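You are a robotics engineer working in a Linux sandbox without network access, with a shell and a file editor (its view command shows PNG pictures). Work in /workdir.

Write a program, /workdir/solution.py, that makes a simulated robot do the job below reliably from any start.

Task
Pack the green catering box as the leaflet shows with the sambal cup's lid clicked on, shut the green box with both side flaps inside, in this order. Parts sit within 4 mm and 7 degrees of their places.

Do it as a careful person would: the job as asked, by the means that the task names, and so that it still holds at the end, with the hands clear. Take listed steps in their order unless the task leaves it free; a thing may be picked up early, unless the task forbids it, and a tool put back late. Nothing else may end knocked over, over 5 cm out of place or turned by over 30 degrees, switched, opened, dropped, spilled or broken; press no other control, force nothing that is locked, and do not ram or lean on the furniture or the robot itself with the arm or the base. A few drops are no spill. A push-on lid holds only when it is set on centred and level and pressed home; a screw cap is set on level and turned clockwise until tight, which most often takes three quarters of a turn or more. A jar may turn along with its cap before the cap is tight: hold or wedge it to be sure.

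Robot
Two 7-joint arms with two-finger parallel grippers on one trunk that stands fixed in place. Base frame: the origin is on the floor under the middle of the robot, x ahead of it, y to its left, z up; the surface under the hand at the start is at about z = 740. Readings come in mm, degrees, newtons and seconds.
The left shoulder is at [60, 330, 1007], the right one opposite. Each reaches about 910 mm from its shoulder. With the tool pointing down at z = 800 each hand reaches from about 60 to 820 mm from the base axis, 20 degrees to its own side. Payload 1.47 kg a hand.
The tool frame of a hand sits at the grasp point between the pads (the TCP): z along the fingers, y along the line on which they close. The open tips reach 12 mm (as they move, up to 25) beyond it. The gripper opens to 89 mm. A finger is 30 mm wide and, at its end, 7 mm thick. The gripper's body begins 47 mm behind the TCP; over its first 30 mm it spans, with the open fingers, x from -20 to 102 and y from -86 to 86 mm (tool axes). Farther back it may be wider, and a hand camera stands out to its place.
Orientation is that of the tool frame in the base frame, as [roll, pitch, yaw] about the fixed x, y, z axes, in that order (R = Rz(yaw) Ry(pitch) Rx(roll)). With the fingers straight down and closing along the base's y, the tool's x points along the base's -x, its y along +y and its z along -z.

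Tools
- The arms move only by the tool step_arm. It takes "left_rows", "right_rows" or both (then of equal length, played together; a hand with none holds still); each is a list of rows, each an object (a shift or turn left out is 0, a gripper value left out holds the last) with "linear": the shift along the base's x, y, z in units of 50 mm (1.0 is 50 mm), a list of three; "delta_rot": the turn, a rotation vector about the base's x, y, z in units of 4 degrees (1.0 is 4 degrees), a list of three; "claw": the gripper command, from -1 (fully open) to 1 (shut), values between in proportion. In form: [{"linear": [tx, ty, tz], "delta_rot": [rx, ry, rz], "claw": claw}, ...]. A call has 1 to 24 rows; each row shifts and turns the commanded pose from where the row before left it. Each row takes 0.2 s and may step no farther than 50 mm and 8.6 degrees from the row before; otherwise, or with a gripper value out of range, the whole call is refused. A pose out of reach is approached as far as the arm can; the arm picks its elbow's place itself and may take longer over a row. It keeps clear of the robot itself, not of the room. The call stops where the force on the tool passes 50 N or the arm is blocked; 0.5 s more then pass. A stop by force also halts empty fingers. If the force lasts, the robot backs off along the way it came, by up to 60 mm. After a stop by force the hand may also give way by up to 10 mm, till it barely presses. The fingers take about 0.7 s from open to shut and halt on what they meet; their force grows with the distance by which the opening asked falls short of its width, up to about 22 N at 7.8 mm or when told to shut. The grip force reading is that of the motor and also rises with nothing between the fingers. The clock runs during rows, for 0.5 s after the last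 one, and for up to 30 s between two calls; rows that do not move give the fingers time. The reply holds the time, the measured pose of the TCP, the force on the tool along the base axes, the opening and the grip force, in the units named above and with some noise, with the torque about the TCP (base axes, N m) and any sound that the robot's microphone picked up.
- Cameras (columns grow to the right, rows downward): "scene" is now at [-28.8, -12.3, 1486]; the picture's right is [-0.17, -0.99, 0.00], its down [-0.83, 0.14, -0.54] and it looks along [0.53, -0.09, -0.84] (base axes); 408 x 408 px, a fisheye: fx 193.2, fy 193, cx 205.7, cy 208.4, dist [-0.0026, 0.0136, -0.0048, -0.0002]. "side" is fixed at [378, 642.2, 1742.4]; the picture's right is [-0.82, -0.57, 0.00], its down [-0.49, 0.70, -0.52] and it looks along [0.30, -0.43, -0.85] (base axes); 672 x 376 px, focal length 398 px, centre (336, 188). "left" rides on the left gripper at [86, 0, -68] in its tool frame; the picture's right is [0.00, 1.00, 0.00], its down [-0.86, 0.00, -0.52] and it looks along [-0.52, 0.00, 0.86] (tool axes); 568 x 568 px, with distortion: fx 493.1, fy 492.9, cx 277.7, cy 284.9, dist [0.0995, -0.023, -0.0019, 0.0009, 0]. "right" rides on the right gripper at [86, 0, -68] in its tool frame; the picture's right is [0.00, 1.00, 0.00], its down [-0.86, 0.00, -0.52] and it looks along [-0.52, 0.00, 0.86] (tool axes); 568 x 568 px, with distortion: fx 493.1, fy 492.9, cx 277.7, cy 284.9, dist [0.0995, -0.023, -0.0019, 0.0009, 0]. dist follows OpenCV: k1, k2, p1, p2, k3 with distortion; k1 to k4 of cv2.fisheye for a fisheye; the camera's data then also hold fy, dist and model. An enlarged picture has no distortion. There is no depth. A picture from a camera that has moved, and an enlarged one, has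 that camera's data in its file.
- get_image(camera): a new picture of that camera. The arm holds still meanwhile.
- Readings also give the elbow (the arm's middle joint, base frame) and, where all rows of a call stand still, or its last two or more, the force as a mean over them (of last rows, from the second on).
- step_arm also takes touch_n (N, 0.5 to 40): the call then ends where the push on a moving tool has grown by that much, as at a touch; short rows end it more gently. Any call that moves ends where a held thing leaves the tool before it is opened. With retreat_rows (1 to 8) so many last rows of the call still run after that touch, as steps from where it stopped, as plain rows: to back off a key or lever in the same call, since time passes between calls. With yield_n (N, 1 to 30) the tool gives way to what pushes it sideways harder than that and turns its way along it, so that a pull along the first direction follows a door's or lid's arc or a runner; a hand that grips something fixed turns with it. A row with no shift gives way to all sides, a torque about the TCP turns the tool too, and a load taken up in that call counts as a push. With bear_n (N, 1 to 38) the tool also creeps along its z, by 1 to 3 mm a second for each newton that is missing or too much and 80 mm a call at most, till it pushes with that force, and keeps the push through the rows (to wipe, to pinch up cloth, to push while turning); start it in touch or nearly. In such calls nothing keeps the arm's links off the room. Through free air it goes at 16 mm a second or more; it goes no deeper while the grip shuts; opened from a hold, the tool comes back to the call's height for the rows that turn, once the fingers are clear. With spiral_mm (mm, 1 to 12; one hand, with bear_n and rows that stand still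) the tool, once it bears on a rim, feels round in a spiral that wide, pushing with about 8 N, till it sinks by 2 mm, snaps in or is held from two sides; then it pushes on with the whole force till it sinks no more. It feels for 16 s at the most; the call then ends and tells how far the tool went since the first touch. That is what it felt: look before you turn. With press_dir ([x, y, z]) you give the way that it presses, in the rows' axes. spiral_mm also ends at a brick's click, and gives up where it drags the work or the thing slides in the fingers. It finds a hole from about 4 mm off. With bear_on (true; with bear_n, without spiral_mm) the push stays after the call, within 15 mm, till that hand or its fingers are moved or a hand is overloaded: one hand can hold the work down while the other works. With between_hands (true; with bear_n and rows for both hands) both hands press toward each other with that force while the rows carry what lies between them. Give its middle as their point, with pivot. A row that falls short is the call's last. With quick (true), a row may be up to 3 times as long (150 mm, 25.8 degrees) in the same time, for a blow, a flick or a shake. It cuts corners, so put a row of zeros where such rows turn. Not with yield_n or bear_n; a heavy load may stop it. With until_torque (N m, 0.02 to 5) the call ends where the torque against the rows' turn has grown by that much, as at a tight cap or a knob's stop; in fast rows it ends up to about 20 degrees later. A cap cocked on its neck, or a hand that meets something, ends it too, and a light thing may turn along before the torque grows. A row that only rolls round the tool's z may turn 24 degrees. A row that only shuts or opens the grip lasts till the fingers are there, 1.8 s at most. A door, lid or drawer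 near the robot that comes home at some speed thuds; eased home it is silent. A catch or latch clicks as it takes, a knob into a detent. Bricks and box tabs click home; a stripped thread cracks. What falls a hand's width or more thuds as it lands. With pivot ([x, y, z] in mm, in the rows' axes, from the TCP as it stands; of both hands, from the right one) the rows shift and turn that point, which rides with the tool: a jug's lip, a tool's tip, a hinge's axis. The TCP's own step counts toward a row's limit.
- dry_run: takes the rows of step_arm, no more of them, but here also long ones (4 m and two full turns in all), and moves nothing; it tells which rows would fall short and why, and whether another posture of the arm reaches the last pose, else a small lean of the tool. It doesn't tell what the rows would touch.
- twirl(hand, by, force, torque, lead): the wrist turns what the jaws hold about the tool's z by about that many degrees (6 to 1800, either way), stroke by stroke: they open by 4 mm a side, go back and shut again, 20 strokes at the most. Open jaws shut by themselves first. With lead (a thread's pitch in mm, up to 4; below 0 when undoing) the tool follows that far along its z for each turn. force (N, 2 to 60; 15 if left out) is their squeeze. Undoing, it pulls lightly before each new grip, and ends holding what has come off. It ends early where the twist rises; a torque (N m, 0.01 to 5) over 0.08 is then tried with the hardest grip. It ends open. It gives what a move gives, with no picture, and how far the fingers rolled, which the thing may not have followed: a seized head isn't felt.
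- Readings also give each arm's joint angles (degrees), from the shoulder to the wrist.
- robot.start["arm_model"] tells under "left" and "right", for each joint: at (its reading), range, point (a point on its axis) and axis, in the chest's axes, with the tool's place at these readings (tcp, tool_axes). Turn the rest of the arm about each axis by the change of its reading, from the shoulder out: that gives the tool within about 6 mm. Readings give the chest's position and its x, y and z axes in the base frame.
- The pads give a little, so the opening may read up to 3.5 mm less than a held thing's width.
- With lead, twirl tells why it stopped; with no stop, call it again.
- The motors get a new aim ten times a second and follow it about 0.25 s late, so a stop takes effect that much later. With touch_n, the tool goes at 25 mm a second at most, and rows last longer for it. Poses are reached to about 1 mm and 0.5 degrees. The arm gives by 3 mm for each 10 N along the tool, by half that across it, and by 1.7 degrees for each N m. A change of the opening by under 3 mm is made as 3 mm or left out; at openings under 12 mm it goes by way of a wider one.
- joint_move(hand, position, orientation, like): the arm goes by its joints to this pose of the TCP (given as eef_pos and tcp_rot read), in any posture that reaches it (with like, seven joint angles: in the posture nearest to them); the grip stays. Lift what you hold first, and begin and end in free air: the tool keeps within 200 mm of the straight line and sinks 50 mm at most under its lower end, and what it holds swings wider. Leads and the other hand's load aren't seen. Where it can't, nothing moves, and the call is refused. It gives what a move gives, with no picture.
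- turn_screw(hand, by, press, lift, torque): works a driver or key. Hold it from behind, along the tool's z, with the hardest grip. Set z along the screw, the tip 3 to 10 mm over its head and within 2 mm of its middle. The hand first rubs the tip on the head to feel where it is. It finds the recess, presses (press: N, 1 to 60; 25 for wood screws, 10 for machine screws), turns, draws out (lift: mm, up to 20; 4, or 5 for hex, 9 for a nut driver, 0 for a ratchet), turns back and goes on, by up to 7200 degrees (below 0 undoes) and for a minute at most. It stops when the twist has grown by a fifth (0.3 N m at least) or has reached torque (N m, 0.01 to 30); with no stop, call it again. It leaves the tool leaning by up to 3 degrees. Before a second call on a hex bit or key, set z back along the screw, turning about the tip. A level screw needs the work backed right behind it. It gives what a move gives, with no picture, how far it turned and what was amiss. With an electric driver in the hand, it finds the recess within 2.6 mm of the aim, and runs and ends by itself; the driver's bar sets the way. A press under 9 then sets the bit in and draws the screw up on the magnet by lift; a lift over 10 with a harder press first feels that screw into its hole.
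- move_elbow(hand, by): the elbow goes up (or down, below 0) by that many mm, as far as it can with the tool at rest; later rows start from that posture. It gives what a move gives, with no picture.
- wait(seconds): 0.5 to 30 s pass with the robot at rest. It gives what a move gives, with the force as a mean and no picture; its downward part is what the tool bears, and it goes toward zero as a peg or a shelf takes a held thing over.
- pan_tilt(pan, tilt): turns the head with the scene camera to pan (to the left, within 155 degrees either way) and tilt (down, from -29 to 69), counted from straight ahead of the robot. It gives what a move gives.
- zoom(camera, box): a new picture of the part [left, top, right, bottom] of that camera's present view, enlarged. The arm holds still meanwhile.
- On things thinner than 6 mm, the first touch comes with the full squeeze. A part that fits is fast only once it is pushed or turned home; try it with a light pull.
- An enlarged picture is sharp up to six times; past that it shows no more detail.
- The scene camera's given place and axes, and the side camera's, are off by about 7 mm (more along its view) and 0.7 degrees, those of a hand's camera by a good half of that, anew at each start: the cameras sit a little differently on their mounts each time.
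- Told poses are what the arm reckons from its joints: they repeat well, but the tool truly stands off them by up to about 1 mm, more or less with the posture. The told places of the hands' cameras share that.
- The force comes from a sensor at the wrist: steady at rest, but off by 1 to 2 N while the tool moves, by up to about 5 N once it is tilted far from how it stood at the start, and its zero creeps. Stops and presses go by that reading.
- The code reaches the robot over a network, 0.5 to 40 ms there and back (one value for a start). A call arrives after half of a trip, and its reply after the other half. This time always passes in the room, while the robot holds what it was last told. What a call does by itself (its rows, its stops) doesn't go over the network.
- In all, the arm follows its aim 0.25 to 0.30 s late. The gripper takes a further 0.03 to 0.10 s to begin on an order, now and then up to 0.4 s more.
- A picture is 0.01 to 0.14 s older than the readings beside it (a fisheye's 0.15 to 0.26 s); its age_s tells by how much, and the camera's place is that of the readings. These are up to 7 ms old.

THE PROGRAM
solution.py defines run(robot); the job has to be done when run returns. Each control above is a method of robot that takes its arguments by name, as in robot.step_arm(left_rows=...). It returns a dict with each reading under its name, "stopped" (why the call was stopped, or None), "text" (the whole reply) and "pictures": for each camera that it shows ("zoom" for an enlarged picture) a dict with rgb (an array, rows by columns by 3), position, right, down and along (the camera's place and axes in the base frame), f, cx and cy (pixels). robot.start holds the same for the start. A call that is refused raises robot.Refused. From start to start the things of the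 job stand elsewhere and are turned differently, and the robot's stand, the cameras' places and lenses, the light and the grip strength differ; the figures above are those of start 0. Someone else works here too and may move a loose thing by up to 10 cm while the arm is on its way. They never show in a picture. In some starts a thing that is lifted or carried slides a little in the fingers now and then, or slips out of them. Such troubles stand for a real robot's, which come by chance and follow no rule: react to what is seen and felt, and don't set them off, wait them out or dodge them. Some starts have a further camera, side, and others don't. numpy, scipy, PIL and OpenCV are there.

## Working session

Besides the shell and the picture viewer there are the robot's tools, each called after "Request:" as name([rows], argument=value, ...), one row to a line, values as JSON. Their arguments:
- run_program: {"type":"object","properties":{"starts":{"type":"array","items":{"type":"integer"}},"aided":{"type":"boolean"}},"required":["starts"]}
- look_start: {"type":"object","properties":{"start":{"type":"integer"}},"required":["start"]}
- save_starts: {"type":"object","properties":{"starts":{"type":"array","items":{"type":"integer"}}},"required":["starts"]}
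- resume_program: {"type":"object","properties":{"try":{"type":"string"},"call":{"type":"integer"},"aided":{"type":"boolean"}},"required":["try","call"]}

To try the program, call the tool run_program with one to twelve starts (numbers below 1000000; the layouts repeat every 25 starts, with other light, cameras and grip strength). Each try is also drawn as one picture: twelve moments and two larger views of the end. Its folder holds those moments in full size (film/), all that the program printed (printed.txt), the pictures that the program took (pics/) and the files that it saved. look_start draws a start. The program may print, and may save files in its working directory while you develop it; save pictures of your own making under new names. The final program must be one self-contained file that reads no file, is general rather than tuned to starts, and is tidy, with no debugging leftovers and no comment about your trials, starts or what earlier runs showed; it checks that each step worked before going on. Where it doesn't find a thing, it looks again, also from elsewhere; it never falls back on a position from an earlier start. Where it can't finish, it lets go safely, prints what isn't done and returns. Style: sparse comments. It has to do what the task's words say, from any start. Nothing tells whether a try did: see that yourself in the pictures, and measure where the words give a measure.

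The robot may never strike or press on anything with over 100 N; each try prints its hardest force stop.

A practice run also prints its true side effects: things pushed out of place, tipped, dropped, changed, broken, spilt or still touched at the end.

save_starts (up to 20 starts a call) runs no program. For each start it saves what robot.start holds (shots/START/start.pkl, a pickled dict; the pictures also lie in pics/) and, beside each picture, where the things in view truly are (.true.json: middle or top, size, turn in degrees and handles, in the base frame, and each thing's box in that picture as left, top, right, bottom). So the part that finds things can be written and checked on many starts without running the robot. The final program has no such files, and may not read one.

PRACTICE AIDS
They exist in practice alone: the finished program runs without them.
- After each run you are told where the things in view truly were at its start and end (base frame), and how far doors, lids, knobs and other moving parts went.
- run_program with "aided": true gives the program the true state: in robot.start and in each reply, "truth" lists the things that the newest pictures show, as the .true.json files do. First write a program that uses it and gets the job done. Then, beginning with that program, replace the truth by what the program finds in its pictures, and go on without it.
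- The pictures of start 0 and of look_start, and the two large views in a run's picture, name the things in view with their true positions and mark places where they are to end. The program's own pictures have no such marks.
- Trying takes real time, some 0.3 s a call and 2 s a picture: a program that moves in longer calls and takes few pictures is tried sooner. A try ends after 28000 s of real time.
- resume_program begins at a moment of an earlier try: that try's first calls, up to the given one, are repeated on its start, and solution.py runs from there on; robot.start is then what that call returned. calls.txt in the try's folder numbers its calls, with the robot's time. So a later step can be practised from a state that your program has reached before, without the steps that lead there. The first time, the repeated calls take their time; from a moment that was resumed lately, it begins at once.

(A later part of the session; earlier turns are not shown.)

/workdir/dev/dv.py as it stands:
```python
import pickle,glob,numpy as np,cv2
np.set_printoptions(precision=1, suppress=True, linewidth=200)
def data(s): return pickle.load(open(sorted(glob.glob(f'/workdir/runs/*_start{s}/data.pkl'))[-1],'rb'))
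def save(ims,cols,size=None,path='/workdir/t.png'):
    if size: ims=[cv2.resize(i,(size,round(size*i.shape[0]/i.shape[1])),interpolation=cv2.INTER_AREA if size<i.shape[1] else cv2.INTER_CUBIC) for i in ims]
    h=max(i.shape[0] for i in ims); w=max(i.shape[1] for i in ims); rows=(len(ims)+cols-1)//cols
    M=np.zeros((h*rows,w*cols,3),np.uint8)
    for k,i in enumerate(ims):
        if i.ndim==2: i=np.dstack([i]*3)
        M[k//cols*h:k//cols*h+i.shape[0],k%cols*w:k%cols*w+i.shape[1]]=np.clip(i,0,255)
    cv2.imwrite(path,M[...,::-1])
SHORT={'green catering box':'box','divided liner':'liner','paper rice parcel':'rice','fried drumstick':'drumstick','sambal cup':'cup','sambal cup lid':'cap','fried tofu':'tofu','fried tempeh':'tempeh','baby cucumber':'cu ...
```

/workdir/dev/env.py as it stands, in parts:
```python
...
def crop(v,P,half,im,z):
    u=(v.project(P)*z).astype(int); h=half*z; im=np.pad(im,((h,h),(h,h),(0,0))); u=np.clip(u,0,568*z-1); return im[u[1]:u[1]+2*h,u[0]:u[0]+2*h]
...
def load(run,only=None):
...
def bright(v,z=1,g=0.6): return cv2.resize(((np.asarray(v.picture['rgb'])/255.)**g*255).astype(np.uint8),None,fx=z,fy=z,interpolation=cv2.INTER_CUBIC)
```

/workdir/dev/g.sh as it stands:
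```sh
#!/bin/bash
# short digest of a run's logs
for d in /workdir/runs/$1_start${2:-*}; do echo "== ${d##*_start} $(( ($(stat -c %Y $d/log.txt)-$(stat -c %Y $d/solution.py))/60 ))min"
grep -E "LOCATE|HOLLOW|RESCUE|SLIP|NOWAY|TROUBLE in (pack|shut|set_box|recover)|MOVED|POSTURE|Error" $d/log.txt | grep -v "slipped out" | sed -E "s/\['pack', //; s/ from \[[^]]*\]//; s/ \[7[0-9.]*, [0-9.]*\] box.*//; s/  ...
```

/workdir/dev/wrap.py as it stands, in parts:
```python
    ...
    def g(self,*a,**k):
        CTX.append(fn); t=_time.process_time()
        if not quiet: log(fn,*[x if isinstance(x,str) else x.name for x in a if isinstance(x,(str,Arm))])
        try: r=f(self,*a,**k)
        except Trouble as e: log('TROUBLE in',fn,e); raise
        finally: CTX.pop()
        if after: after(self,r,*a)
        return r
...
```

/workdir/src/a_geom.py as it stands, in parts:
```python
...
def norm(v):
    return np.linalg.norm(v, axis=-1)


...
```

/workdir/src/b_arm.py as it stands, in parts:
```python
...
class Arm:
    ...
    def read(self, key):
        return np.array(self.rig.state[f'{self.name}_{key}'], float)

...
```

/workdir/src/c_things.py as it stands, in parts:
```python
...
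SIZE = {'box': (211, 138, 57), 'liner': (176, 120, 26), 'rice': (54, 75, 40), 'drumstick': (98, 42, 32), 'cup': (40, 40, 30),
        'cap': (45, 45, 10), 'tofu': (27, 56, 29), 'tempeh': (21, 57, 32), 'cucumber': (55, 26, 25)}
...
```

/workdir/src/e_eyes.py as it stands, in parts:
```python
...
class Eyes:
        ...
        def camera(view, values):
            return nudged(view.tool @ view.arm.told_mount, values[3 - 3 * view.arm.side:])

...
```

```bash
cd /workdir; N=22 dev/g.sh 044
```

```text
== 22 20min
169 SLIP rice 'bring'] at [450.2 168. 812.3] lies [422, 230, 760] -128 tilt 0
185 LOCATE rice [53, 54, 55, 56] 0.87 tilt 0 true 0 err [-0.5 -0.1 0. ] in False
297 SLIP cap 'bring'] at [ 463.5 -247.9 812. ] lies [570, -250, 745] -63 tilt 0
322 LOCATE cap [86, 87, 88, 89] 0.96 tilt 0 true 0 err [ 1. 1.4 -0. ] in False
322 HOLLOW [4.7 6.3 6.6 2.6] 0
455 SLIP tofu 'bring'] at [ 549.3 -254.1 811.5] lies [651, -364, 754] -45 tilt 0
475 LOCATE tofu [111, 112, 113] 0.90 tilt 0 true 0 err [1.9 1.1 0.5] in False
506 SLIP tofu 'bring'] at [405.4 -72.1 812.4] lies [404, -126, 754] -73 tilt 0
528 LOCATE tofu [124, 125, 126, 127] 0.86 tilt 5 true 0 err [0.9 0.2 0.8] in False
532 RESCUE tofu 1s right cost 65 pick 107/44 place 90/48 tilt 1 at [ 420. -180.4 741.6] w 52/73
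587 LOCATE tofu [139, 140, 141] 0.82 tilt 0 true 0 err [0.8 0.9 0.5] in False
673 SLIP tempeh 'bring'] at [ 542.5 -267.7 812.4] lies [657, -324, 756] 19 tilt 179
687 LOCATE tempeh [162, 163, 164, 165] 0.86 tilt 0 true 179 err [0. 1. 4.] in False
778 SLIP cucumber 'bring'] at [ 398. -134.3 812.2] lies [348, -207, 752] -179 tilt 179
791 LOCATE cucumber [188, 189, 190] 0.97 tilt 0 true 179 err [1.3 1.1 0.5] in False
== 23 11min
111 MOVED cap [401, -198, 745] -> [359, -193, 745] 156 0 pack/bring
116 SLIP drumstick 'bring'] at [ 436.4 -183.8 812. ] lies [431, -228, 752] -63 tilt 167
131 LOCATE drumstick [37, 38, 39] 0.96 tilt 0 true 167 err [-0.1 -1.5 8. ] in False
234 SLIP cup 'bring'] at [ 481. -220.5 811.6] lies [414, -123, 759] -38 tilt 85
250 LOCATE cup [68, 69, 70, 71] 0.69 tilt 85 true 85 err [ 0.4 0.2 -0.3] in False
254 RESCUE cup 4s None
254 TROUBLE in pack the cup is out of reach
270 LOCATE cup [76, 77, 78, 79] 0.73 tilt 85 true 85 err [ 0.6 0.2 -0.3] in False
274 RESCUE cup 4s None
274 TROUBLE in pack the cup is out of reach
290 LOCATE cup [84, 85, 86, 87] 0.70 tilt 85 true 85 err [ 0.4 0.1 -0.3] in False
294 RESCUE cup 4s None
294 TROUBLE in pack the cup is out of reach
310 LOCATE cup [92, 93, 94, 95] 0.72 tilt 85 true 85 err [ 0.5 0.3 -0.3] in False
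314 RESCUE cup 4s None
314 TROUBLE in pack the cup is out of reach
330 LOCATE cup [100, 101, 102, 103] 0.73 tilt 85 true 85 err [ 0.6 -0. -0.3] in False
334 RESCUE cup 4s None
334 TROUBLE in pack the cup is out of reach
351 LOCATE cup [108, 109, 110, 111] 0.67 tilt 85 true 85 err [ 0.5 0.1 -0.3] in False
355 RESCUE cup 4s None
355 TROUBLE in pack the cup is out of reach
== 24 27min
37 SLIP box ['set_box', 'bring'] at [414.6 7.3 813.4] lies [422, 8, 769] -97 tilt 0
136 SLIP drumstick 'bring'] at [479.2 204. 812. ] lies [504, 261, 756] -74 tilt 0
150 LOCATE drumstick [43, 44, 45, 46] 0.98 tilt 0 true 0 err [ 0.7 -0.7 0. ] in False
174 SLIP drumstick 'bring'] at [477.1 119.9 812.8] lies [505, 184, 756] -91 tilt 0
197 LOCATE drumstick [57, 58, 59, 60] 0.97 tilt 0 true 0 err [ 0.4 -0.6 0. ] in False
259 SLIP rice 'bring'] at [461.1 194.5 811.9] lies [461, 172, 760] 65 tilt 180
277 LOCATE rice [81, 82, 83, 84] 0.80 tilt 0 true 180 err [ 1.1 -0.9 4. ] in False
375 SLIP cup 'bring'] at [623.8 -93.3 811.9] lies [636, -56, 762] -117 tilt 33
396 LOCATE cup [107, 108, 109, 110] 0.58 tilt 19 true 33 err [-0.9 4.5 -0.1] in False
410 LOCATE cup [112, 113, 114, 115] 0.31 tilt 180 true 33 err [ 76.9 -82.7 -7. ] in False
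421 LOCATE cup [117, 118, 119, 120] 0.46 tilt 25 true 33 err [ 156.9 -250.7 -11.9] in False
432 LOCATE cup [122, 123, 124, 125] 0.44 tilt 25 true 33 err [ 156.8 -250.8 -11.9] in False
445 LOCATE cup [127, 128, 129, 130] 0.49 tilt 0 true 33 err [ 155.8 -251.7 -7. ] in False
456 LOCATE cup [132, 133, 134, 135] 0.22 tilt 158 true 33 err [ 63.3 -135.9 -24.2] in False
461 RESCUE cup 4s right cost 17 pick 104/0 place 60/18 tilt 1 at [659.9 59.9 740.2] w 40/60
506 LOCATE cup [146, 147, 148, 149] 0.96 tilt 0 true 0 err [ 0.2 -1.3 0. ] in False
562 SLIP cap 'bring'] at [ 530.6 -228.8 811.2] lies [632, -296, 755] 91 tilt 164
583 LOCATE cap [165, 166, 167, 168] 0.86 tilt 15 true 164 err [-1.5 0.5 -1.3] in False
583 HOLLOW [22.8 72.3 99.5 28. ] 164
587 RESCUE cap 1s right cost 106 pick 251/-38 place 330/64 tilt 63 at [ 656.1 -417.8 762.8] w 45/62
629 LOCATE cap [179, 180, 181] 0.99 tilt 0 true 0 err [-2.2 0.9 -0. ] in False
629 HOLLOW [6.8 7.2 3.8] 0
== 3 18min
195 SLIP rice 'bring'] at [578. 305.5 812.9] lies [587, 347, 760] 158 tilt 0
212 LOCATE rice [55, 56, 57, 58] 0.87 tilt 0 true 0 err [1. 0.7 0. ] in False
276 SLIP cup 'bring'] at [ 438.9 -185.2 812.1] lies [434, -184, 755] -63 tilt 0
278 POSTURE right [ 15. -2. 5. 140. 0. 43. 22.] like [ 63. 0. 0. 111. -40. 97. 127.] got [ 34. 0. 29. 112. -40. 97. 128.] [ 372. -
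291 LOCATE cup [77, 78, 79, 80] 0.83 tilt 0 true 0 err [ 0.3 -0.7 -0. ] in False
348 SLIP cap 'bring'] at [ 488.2 -190.8 812.6] lies [497, -182, 745] -1 tilt 0
360 LOCATE cap [98, 99, 100] 0.99 tilt 0 true 0 err [ 0.3 -1.6 -0. ] in False
360 HOLLOW [7.3 7. 5.4] 0
476 SLIP tofu 'bring'] at [ 584.5 -244. 812.4] lies [674, -295, 758] -69 tilt 0
490 LOCATE tofu [122, 123, 124, 125] 0.85 tilt 0 true 0 err [ 1.3 -1.8 0.5] in False
596 SLIP tempeh 'bring'] at [ 488.8 -191.1 811.9] lies [569, -242, 756] -12 tilt 179
610 LOCATE tempeh [148, 149, 150, 151] 0.92 tilt 0 true 179 err [ 0.7 -2.1 0. ] in False
671 SLIP cucumber 'bring'] at [ 469.2 -138.8 811.9] lies [516, -181, 752] 43 tilt 0
684 LOCATE cucumber [172, 173, 174] 1.00 tilt 0 true 0 err [ 0.1 -1.2 0.5] in False
== 7 23min
181 SLIP rice 'bring'] at [660.3 336.1 812.3] lies [694, 269, 765] 62 tilt 177
196 LOCATE rice [49, 50, 51, 52] 0.85 tilt 0 true 177 err [ 0.1 1.2 -1. ] in False
283 SLIP cup 'bring'] at [408.4 0. 812.5] lies [405, -122, 759] -173 tilt 85
298 LOCATE cup [73, 74, 75, 76] 0.68 tilt 85 true 85 err [ 1.7 -0.1 -0.3] in False
302 RESCUE cup 2s right cost 49 pick 91/62 place 0/-22 tilt 1 at [ 420.3 -180. 740.3] w 40/60
355 LOCATE cup [87, 88, 89] 0.86 tilt 0 true 0 err [ 0.8 0.4 -0. ] in False
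409 SLIP cap 'bring'] at [411. 1.2 812.4] lies [409, -41, 765] -136 tilt 0
427 LOCATE cap [105, 106, 107, 108] 0.70 tilt 2 true 0 err [2.1 0.1 0.3] in True
427 HOLLOW [3.8 2.4 2.7 0. ] 0
431 RESCUE cap 4s right cost 27 pick 60/0 place 60/-0 tilt 1 at [ 419.9 -180.1 740.5] w 45/62
470 LOCATE cap [118, 119, 120] 0.99 tilt 0 true 0 err [ 1.6 0.7 -0. ] in False
470 HOLLOW [2.6 3.2 0. ] 0
634 SLIP tempeh 'bring'] at [ 730.8 -229.6 812.9] lies [769, -212, 754] -87 tilt 90
648 LOCATE tempeh [152, 153, 154, 155] 0.87 tilt 90 true 90 err [ 1.7 -0.1 0.2] in False
654 RESCUE tempeh 1s right cost 26 pick 4/20 place 300/20 tilt 90 at [ 592. -226.1 750.2] w 55/75
696 LOCATE tempeh [167, 168, 169, 170] 0.91 tilt 90 true 90 err [ 1.7 -0.8 0.2] in False
696 RESCUE tempeh 3s right cost 4 pick 300/0 place 0/-0 tilt 90 at [ 616. -240. 750.2] w 55/75
742 LOCATE tempeh [180, 181, 182, 183] 0.92 tilt 90 true 90 err [1.6 0.3 0.2] in False
742 RESCUE tempeh 0s right cost 44 pick 359/-30 place 60/60 tilt 0 at [ 600. -240. 748.4] w 55/75
796 LOCATE tempeh [193, 194, 195, 196] 0.89 tilt 0 true 179 err [ 0.9 -0.2 -0. ] in False
897 SLIP cucumber 'bring'] at [ 453.7 -190.9 812.6] lies [440, -138, 752] 72 tilt 98
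927 LOCATE cucumber [217, 218, 219, 220] 0.89 tilt 0 true 98 err [0.8 0.6 0.5] in False
== 9 24min
179 SLIP rice 'bring'] at [453. 47.5 812.3] lies [455, 215, 767] -93 tilt 107
192 LOCATE rice [49, 50, 51, 52] 0.68 tilt 98 true 107 err [ 0. -1.4 -0.5] in False
198 RESCUE rice 0s left cost 38 pick 102/-38 place 240/56 tilt 4 at [420.7 181.3 742.4] w 73/89
226 SLIP rice 'rescue', 'bring'] at [461.8 193.4 811.7] lies [462, 197, 766] 135 tilt 82
240 LOCATE rice [62, 63, 64, 65] 0.73 tilt 71 true 82 err [0.6 1.7 3.1] in False
245 RESCUE rice 0s left cost 27 pick 116/-38 place 270/32 tilt 1 at [420. 180.5 740.1] w 73/89
256 TROUBLE in pack the rice is not where it was
270 LOCATE rice [72, 73, 74, 75] 0.66 tilt 90 true 82 err [0.7 1.4 1.1] in False
275 RESCUE rice 0s left cost 45 pick 295/44 place 0/-40 tilt 6 at [422.1 180. 741.2] w 73/89
293 SLIP rice 'rescue', 'bring'] at [470.9 179.9 811.1] lies [438, 242, 760] -72 tilt 180
307 LOCATE rice [85, 86, 87, 88] 0.84 tilt 0 true 180 err [-0.1 1.2 4. ] in False
368 SLIP cup 'bring'] at [ 730. -106.8 812.2] lies [799, -8, 755] 72 tilt 0
382 LOCATE cup [107, 108, 109, 110] 0.89 tilt 0 true 0 err [ 1.6 0.1 -0. ] in False
541 SLIP tofu 'bring'] at [ 462.5 -234.7 812.1] lies [550, -255, 754] -104 tilt 0
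564 LOCATE tofu [141, 142, 143] 0.70 tilt 5 true 0 err [ 1.5 -1.9 -4.4] in False
568 RESCUE tofu 1s right cost 24 pick 76/0 place 60/2 tilt 2 at [ 479.8 -300.4 740.2] w 52/73
619 LOCATE tofu [155, 156, 157] 0.70 tilt 0 true 0 err [2.1 0.9 0.5] in False
741 SLIP tempeh 'bring'] at [ 624.8 -324. 812.8] lies [642, -324, 754] -129 tilt 90
752 LOCATE tempeh [178, 179, 180] 0.90 tilt 90 true 90 err [1.7 0.1 0.2] in False
756 RESCUE tempeh 0s right cost 56 pick 142/-38 place 240/52 tilt 0 at [ 480. -360. 746.] w 55/75
797 LOCATE tempeh [192, 193, 194] 0.88 tilt 0 true 0 err [ 0.5 -0.6 -0. ] in False
```

```bash
cd /workdir
cat > dev/v9.py <<'EOF'
exec(open('/workdir/dev/env.py').read())
# v9.py name half run:idx ...  enlarged, contrast-stretched crops
ims=[]; L={}; args=sys.argv[1:]
for a in args:
    name,run,i=a.split(':')
    if run not in L: L[run]=load(run,[int(b.split(':')[2]) for b in args if b.split(':')[1]==run])
    rig,V=L[run]; v=V[int(i)]; v.arm.mount=v.s['mount']; z=4; c=np.array(v.s['truth'][name]['centre'])
    half=int(0.62*max(SIZE[name])*493/norm(v.camera[:3,3]-c))
    ims.append(crop(v,c,half,bright(v,z,0.9),z))
save(ims,int(os.environ.get('C',5)),int(os.environ.get('S',310)))
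EOF
grep -E "fit (rice|tempeh|drumstick) \[" runs/044_start24/log.txt | grep rice | head -4 | cut -c1-60;  grep -E "fit tempeh \[" runs/044_start22/log.txt | head -4 | cut -c1-60; grep -E "fit cucumber \[" runs/044_start22/log.txt | head -3 | cut -c1-60; grep -E "grip (2|4|5)[0-9]\.|took|RESCUE tofu|TEXT|SLIP tofu" runs/044_start9/log.txt | sed -n '/SLIP tofu/,$p' | head -14 | cut -c1-110
```

```text
[238 338]   fit rice [73] 0.87 moved 2.1 err [-1.  -0.1 -0. 
[241 340]   fit rice [74] 0.86 moved 0.7 err [-1.6 -0.4 -0. 
[247 346]   fit rice [75] 0.67 moved 0.6 err [-1.9  0.2  0. 
[251 350]   fit rice [76] 0.72 moved 4.4 err [-1.6 -1.  -2.9
[653 784]   fit tempeh [154] 0.91 moved 1.3 err [-0.4 -1.3  
[656 787]   fit tempeh [155] 0.84 moved 0.4 err [-0.  -1.2  
[662 793]   fit tempeh [156] 0.74 moved 0.3 err [ 0.1 -1.5  
[666 796]   fit tempeh [157] 0.66 moved 2.3 err [-0.2  1.9 -
[757 911]   fit cucumber [180] 0.98 moved 0.9 err [1.7 0.7 0
[760 913]   fit cucumber [181] 0.91 moved 0.2 err [1.9 0.7 0
[766 919]   fit cucumber [182] 0.63 moved 0.6 err [2.  1.2 0
[541 721]   SLIP tofu ['pack', 'bring'] from [ 651.5 -272.   744. ] at [ 462.5 -234.7  812.1] lies [550.0, -25
[568 757]   RESCUE tofu 1s right cost 24 pick 76/0 place 60/2 tilt 2 at [ 479.8 -300.4  740.2] w 52/73 out [0.
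[582 772]   grip 52.49997253417969 52.8 1.4
[585 775]   grip 50.29997253417969 48.8 2.6
[586 776]   took right 0/4 cost 24 width 49.2 force 3.2
[632 828]   grip 23.7 24.0 0.2
[635 832]   grip 21.5 21.6 0.6
[638 835]   grip 20.2 20.4 2.0
[642 839]   took right 90/0 cost 26 width 19.6 force 2.8
[733 951]   took right 90/0 cost 7 width 19.6 force 7.6
[768 1001]   grip 52.499966621398926 54.4 4.3
[769 1002]   took right 0/52 cost 56 width 54.0 force 4.0
[810 1053]   took right 90/0 cost 6 width 19.6 force 7.6
[872 1123]   grip 22.5 24.4 7.4
```

```bash
cd /workdir; wc -l src/*.py; cat mk.sh dev.sh
```

```text
  170 src/a_geom.py
  161 src/b_arm.py
  191 src/c_things.py
  251 src/d_sight.py
  201 src/e_eyes.py
  291 src/f_plan.py
  668 src/g_job.py
 1933 total
#!/bin/bash
cd /workdir; cat "$@" > solution.py; python3 -m py_compile solution.py
#!/bin/bash
cd /workdir; cat src/*.py dev/wrap.py "$@" > solution.py; python3 -m py_compile solution.py
```

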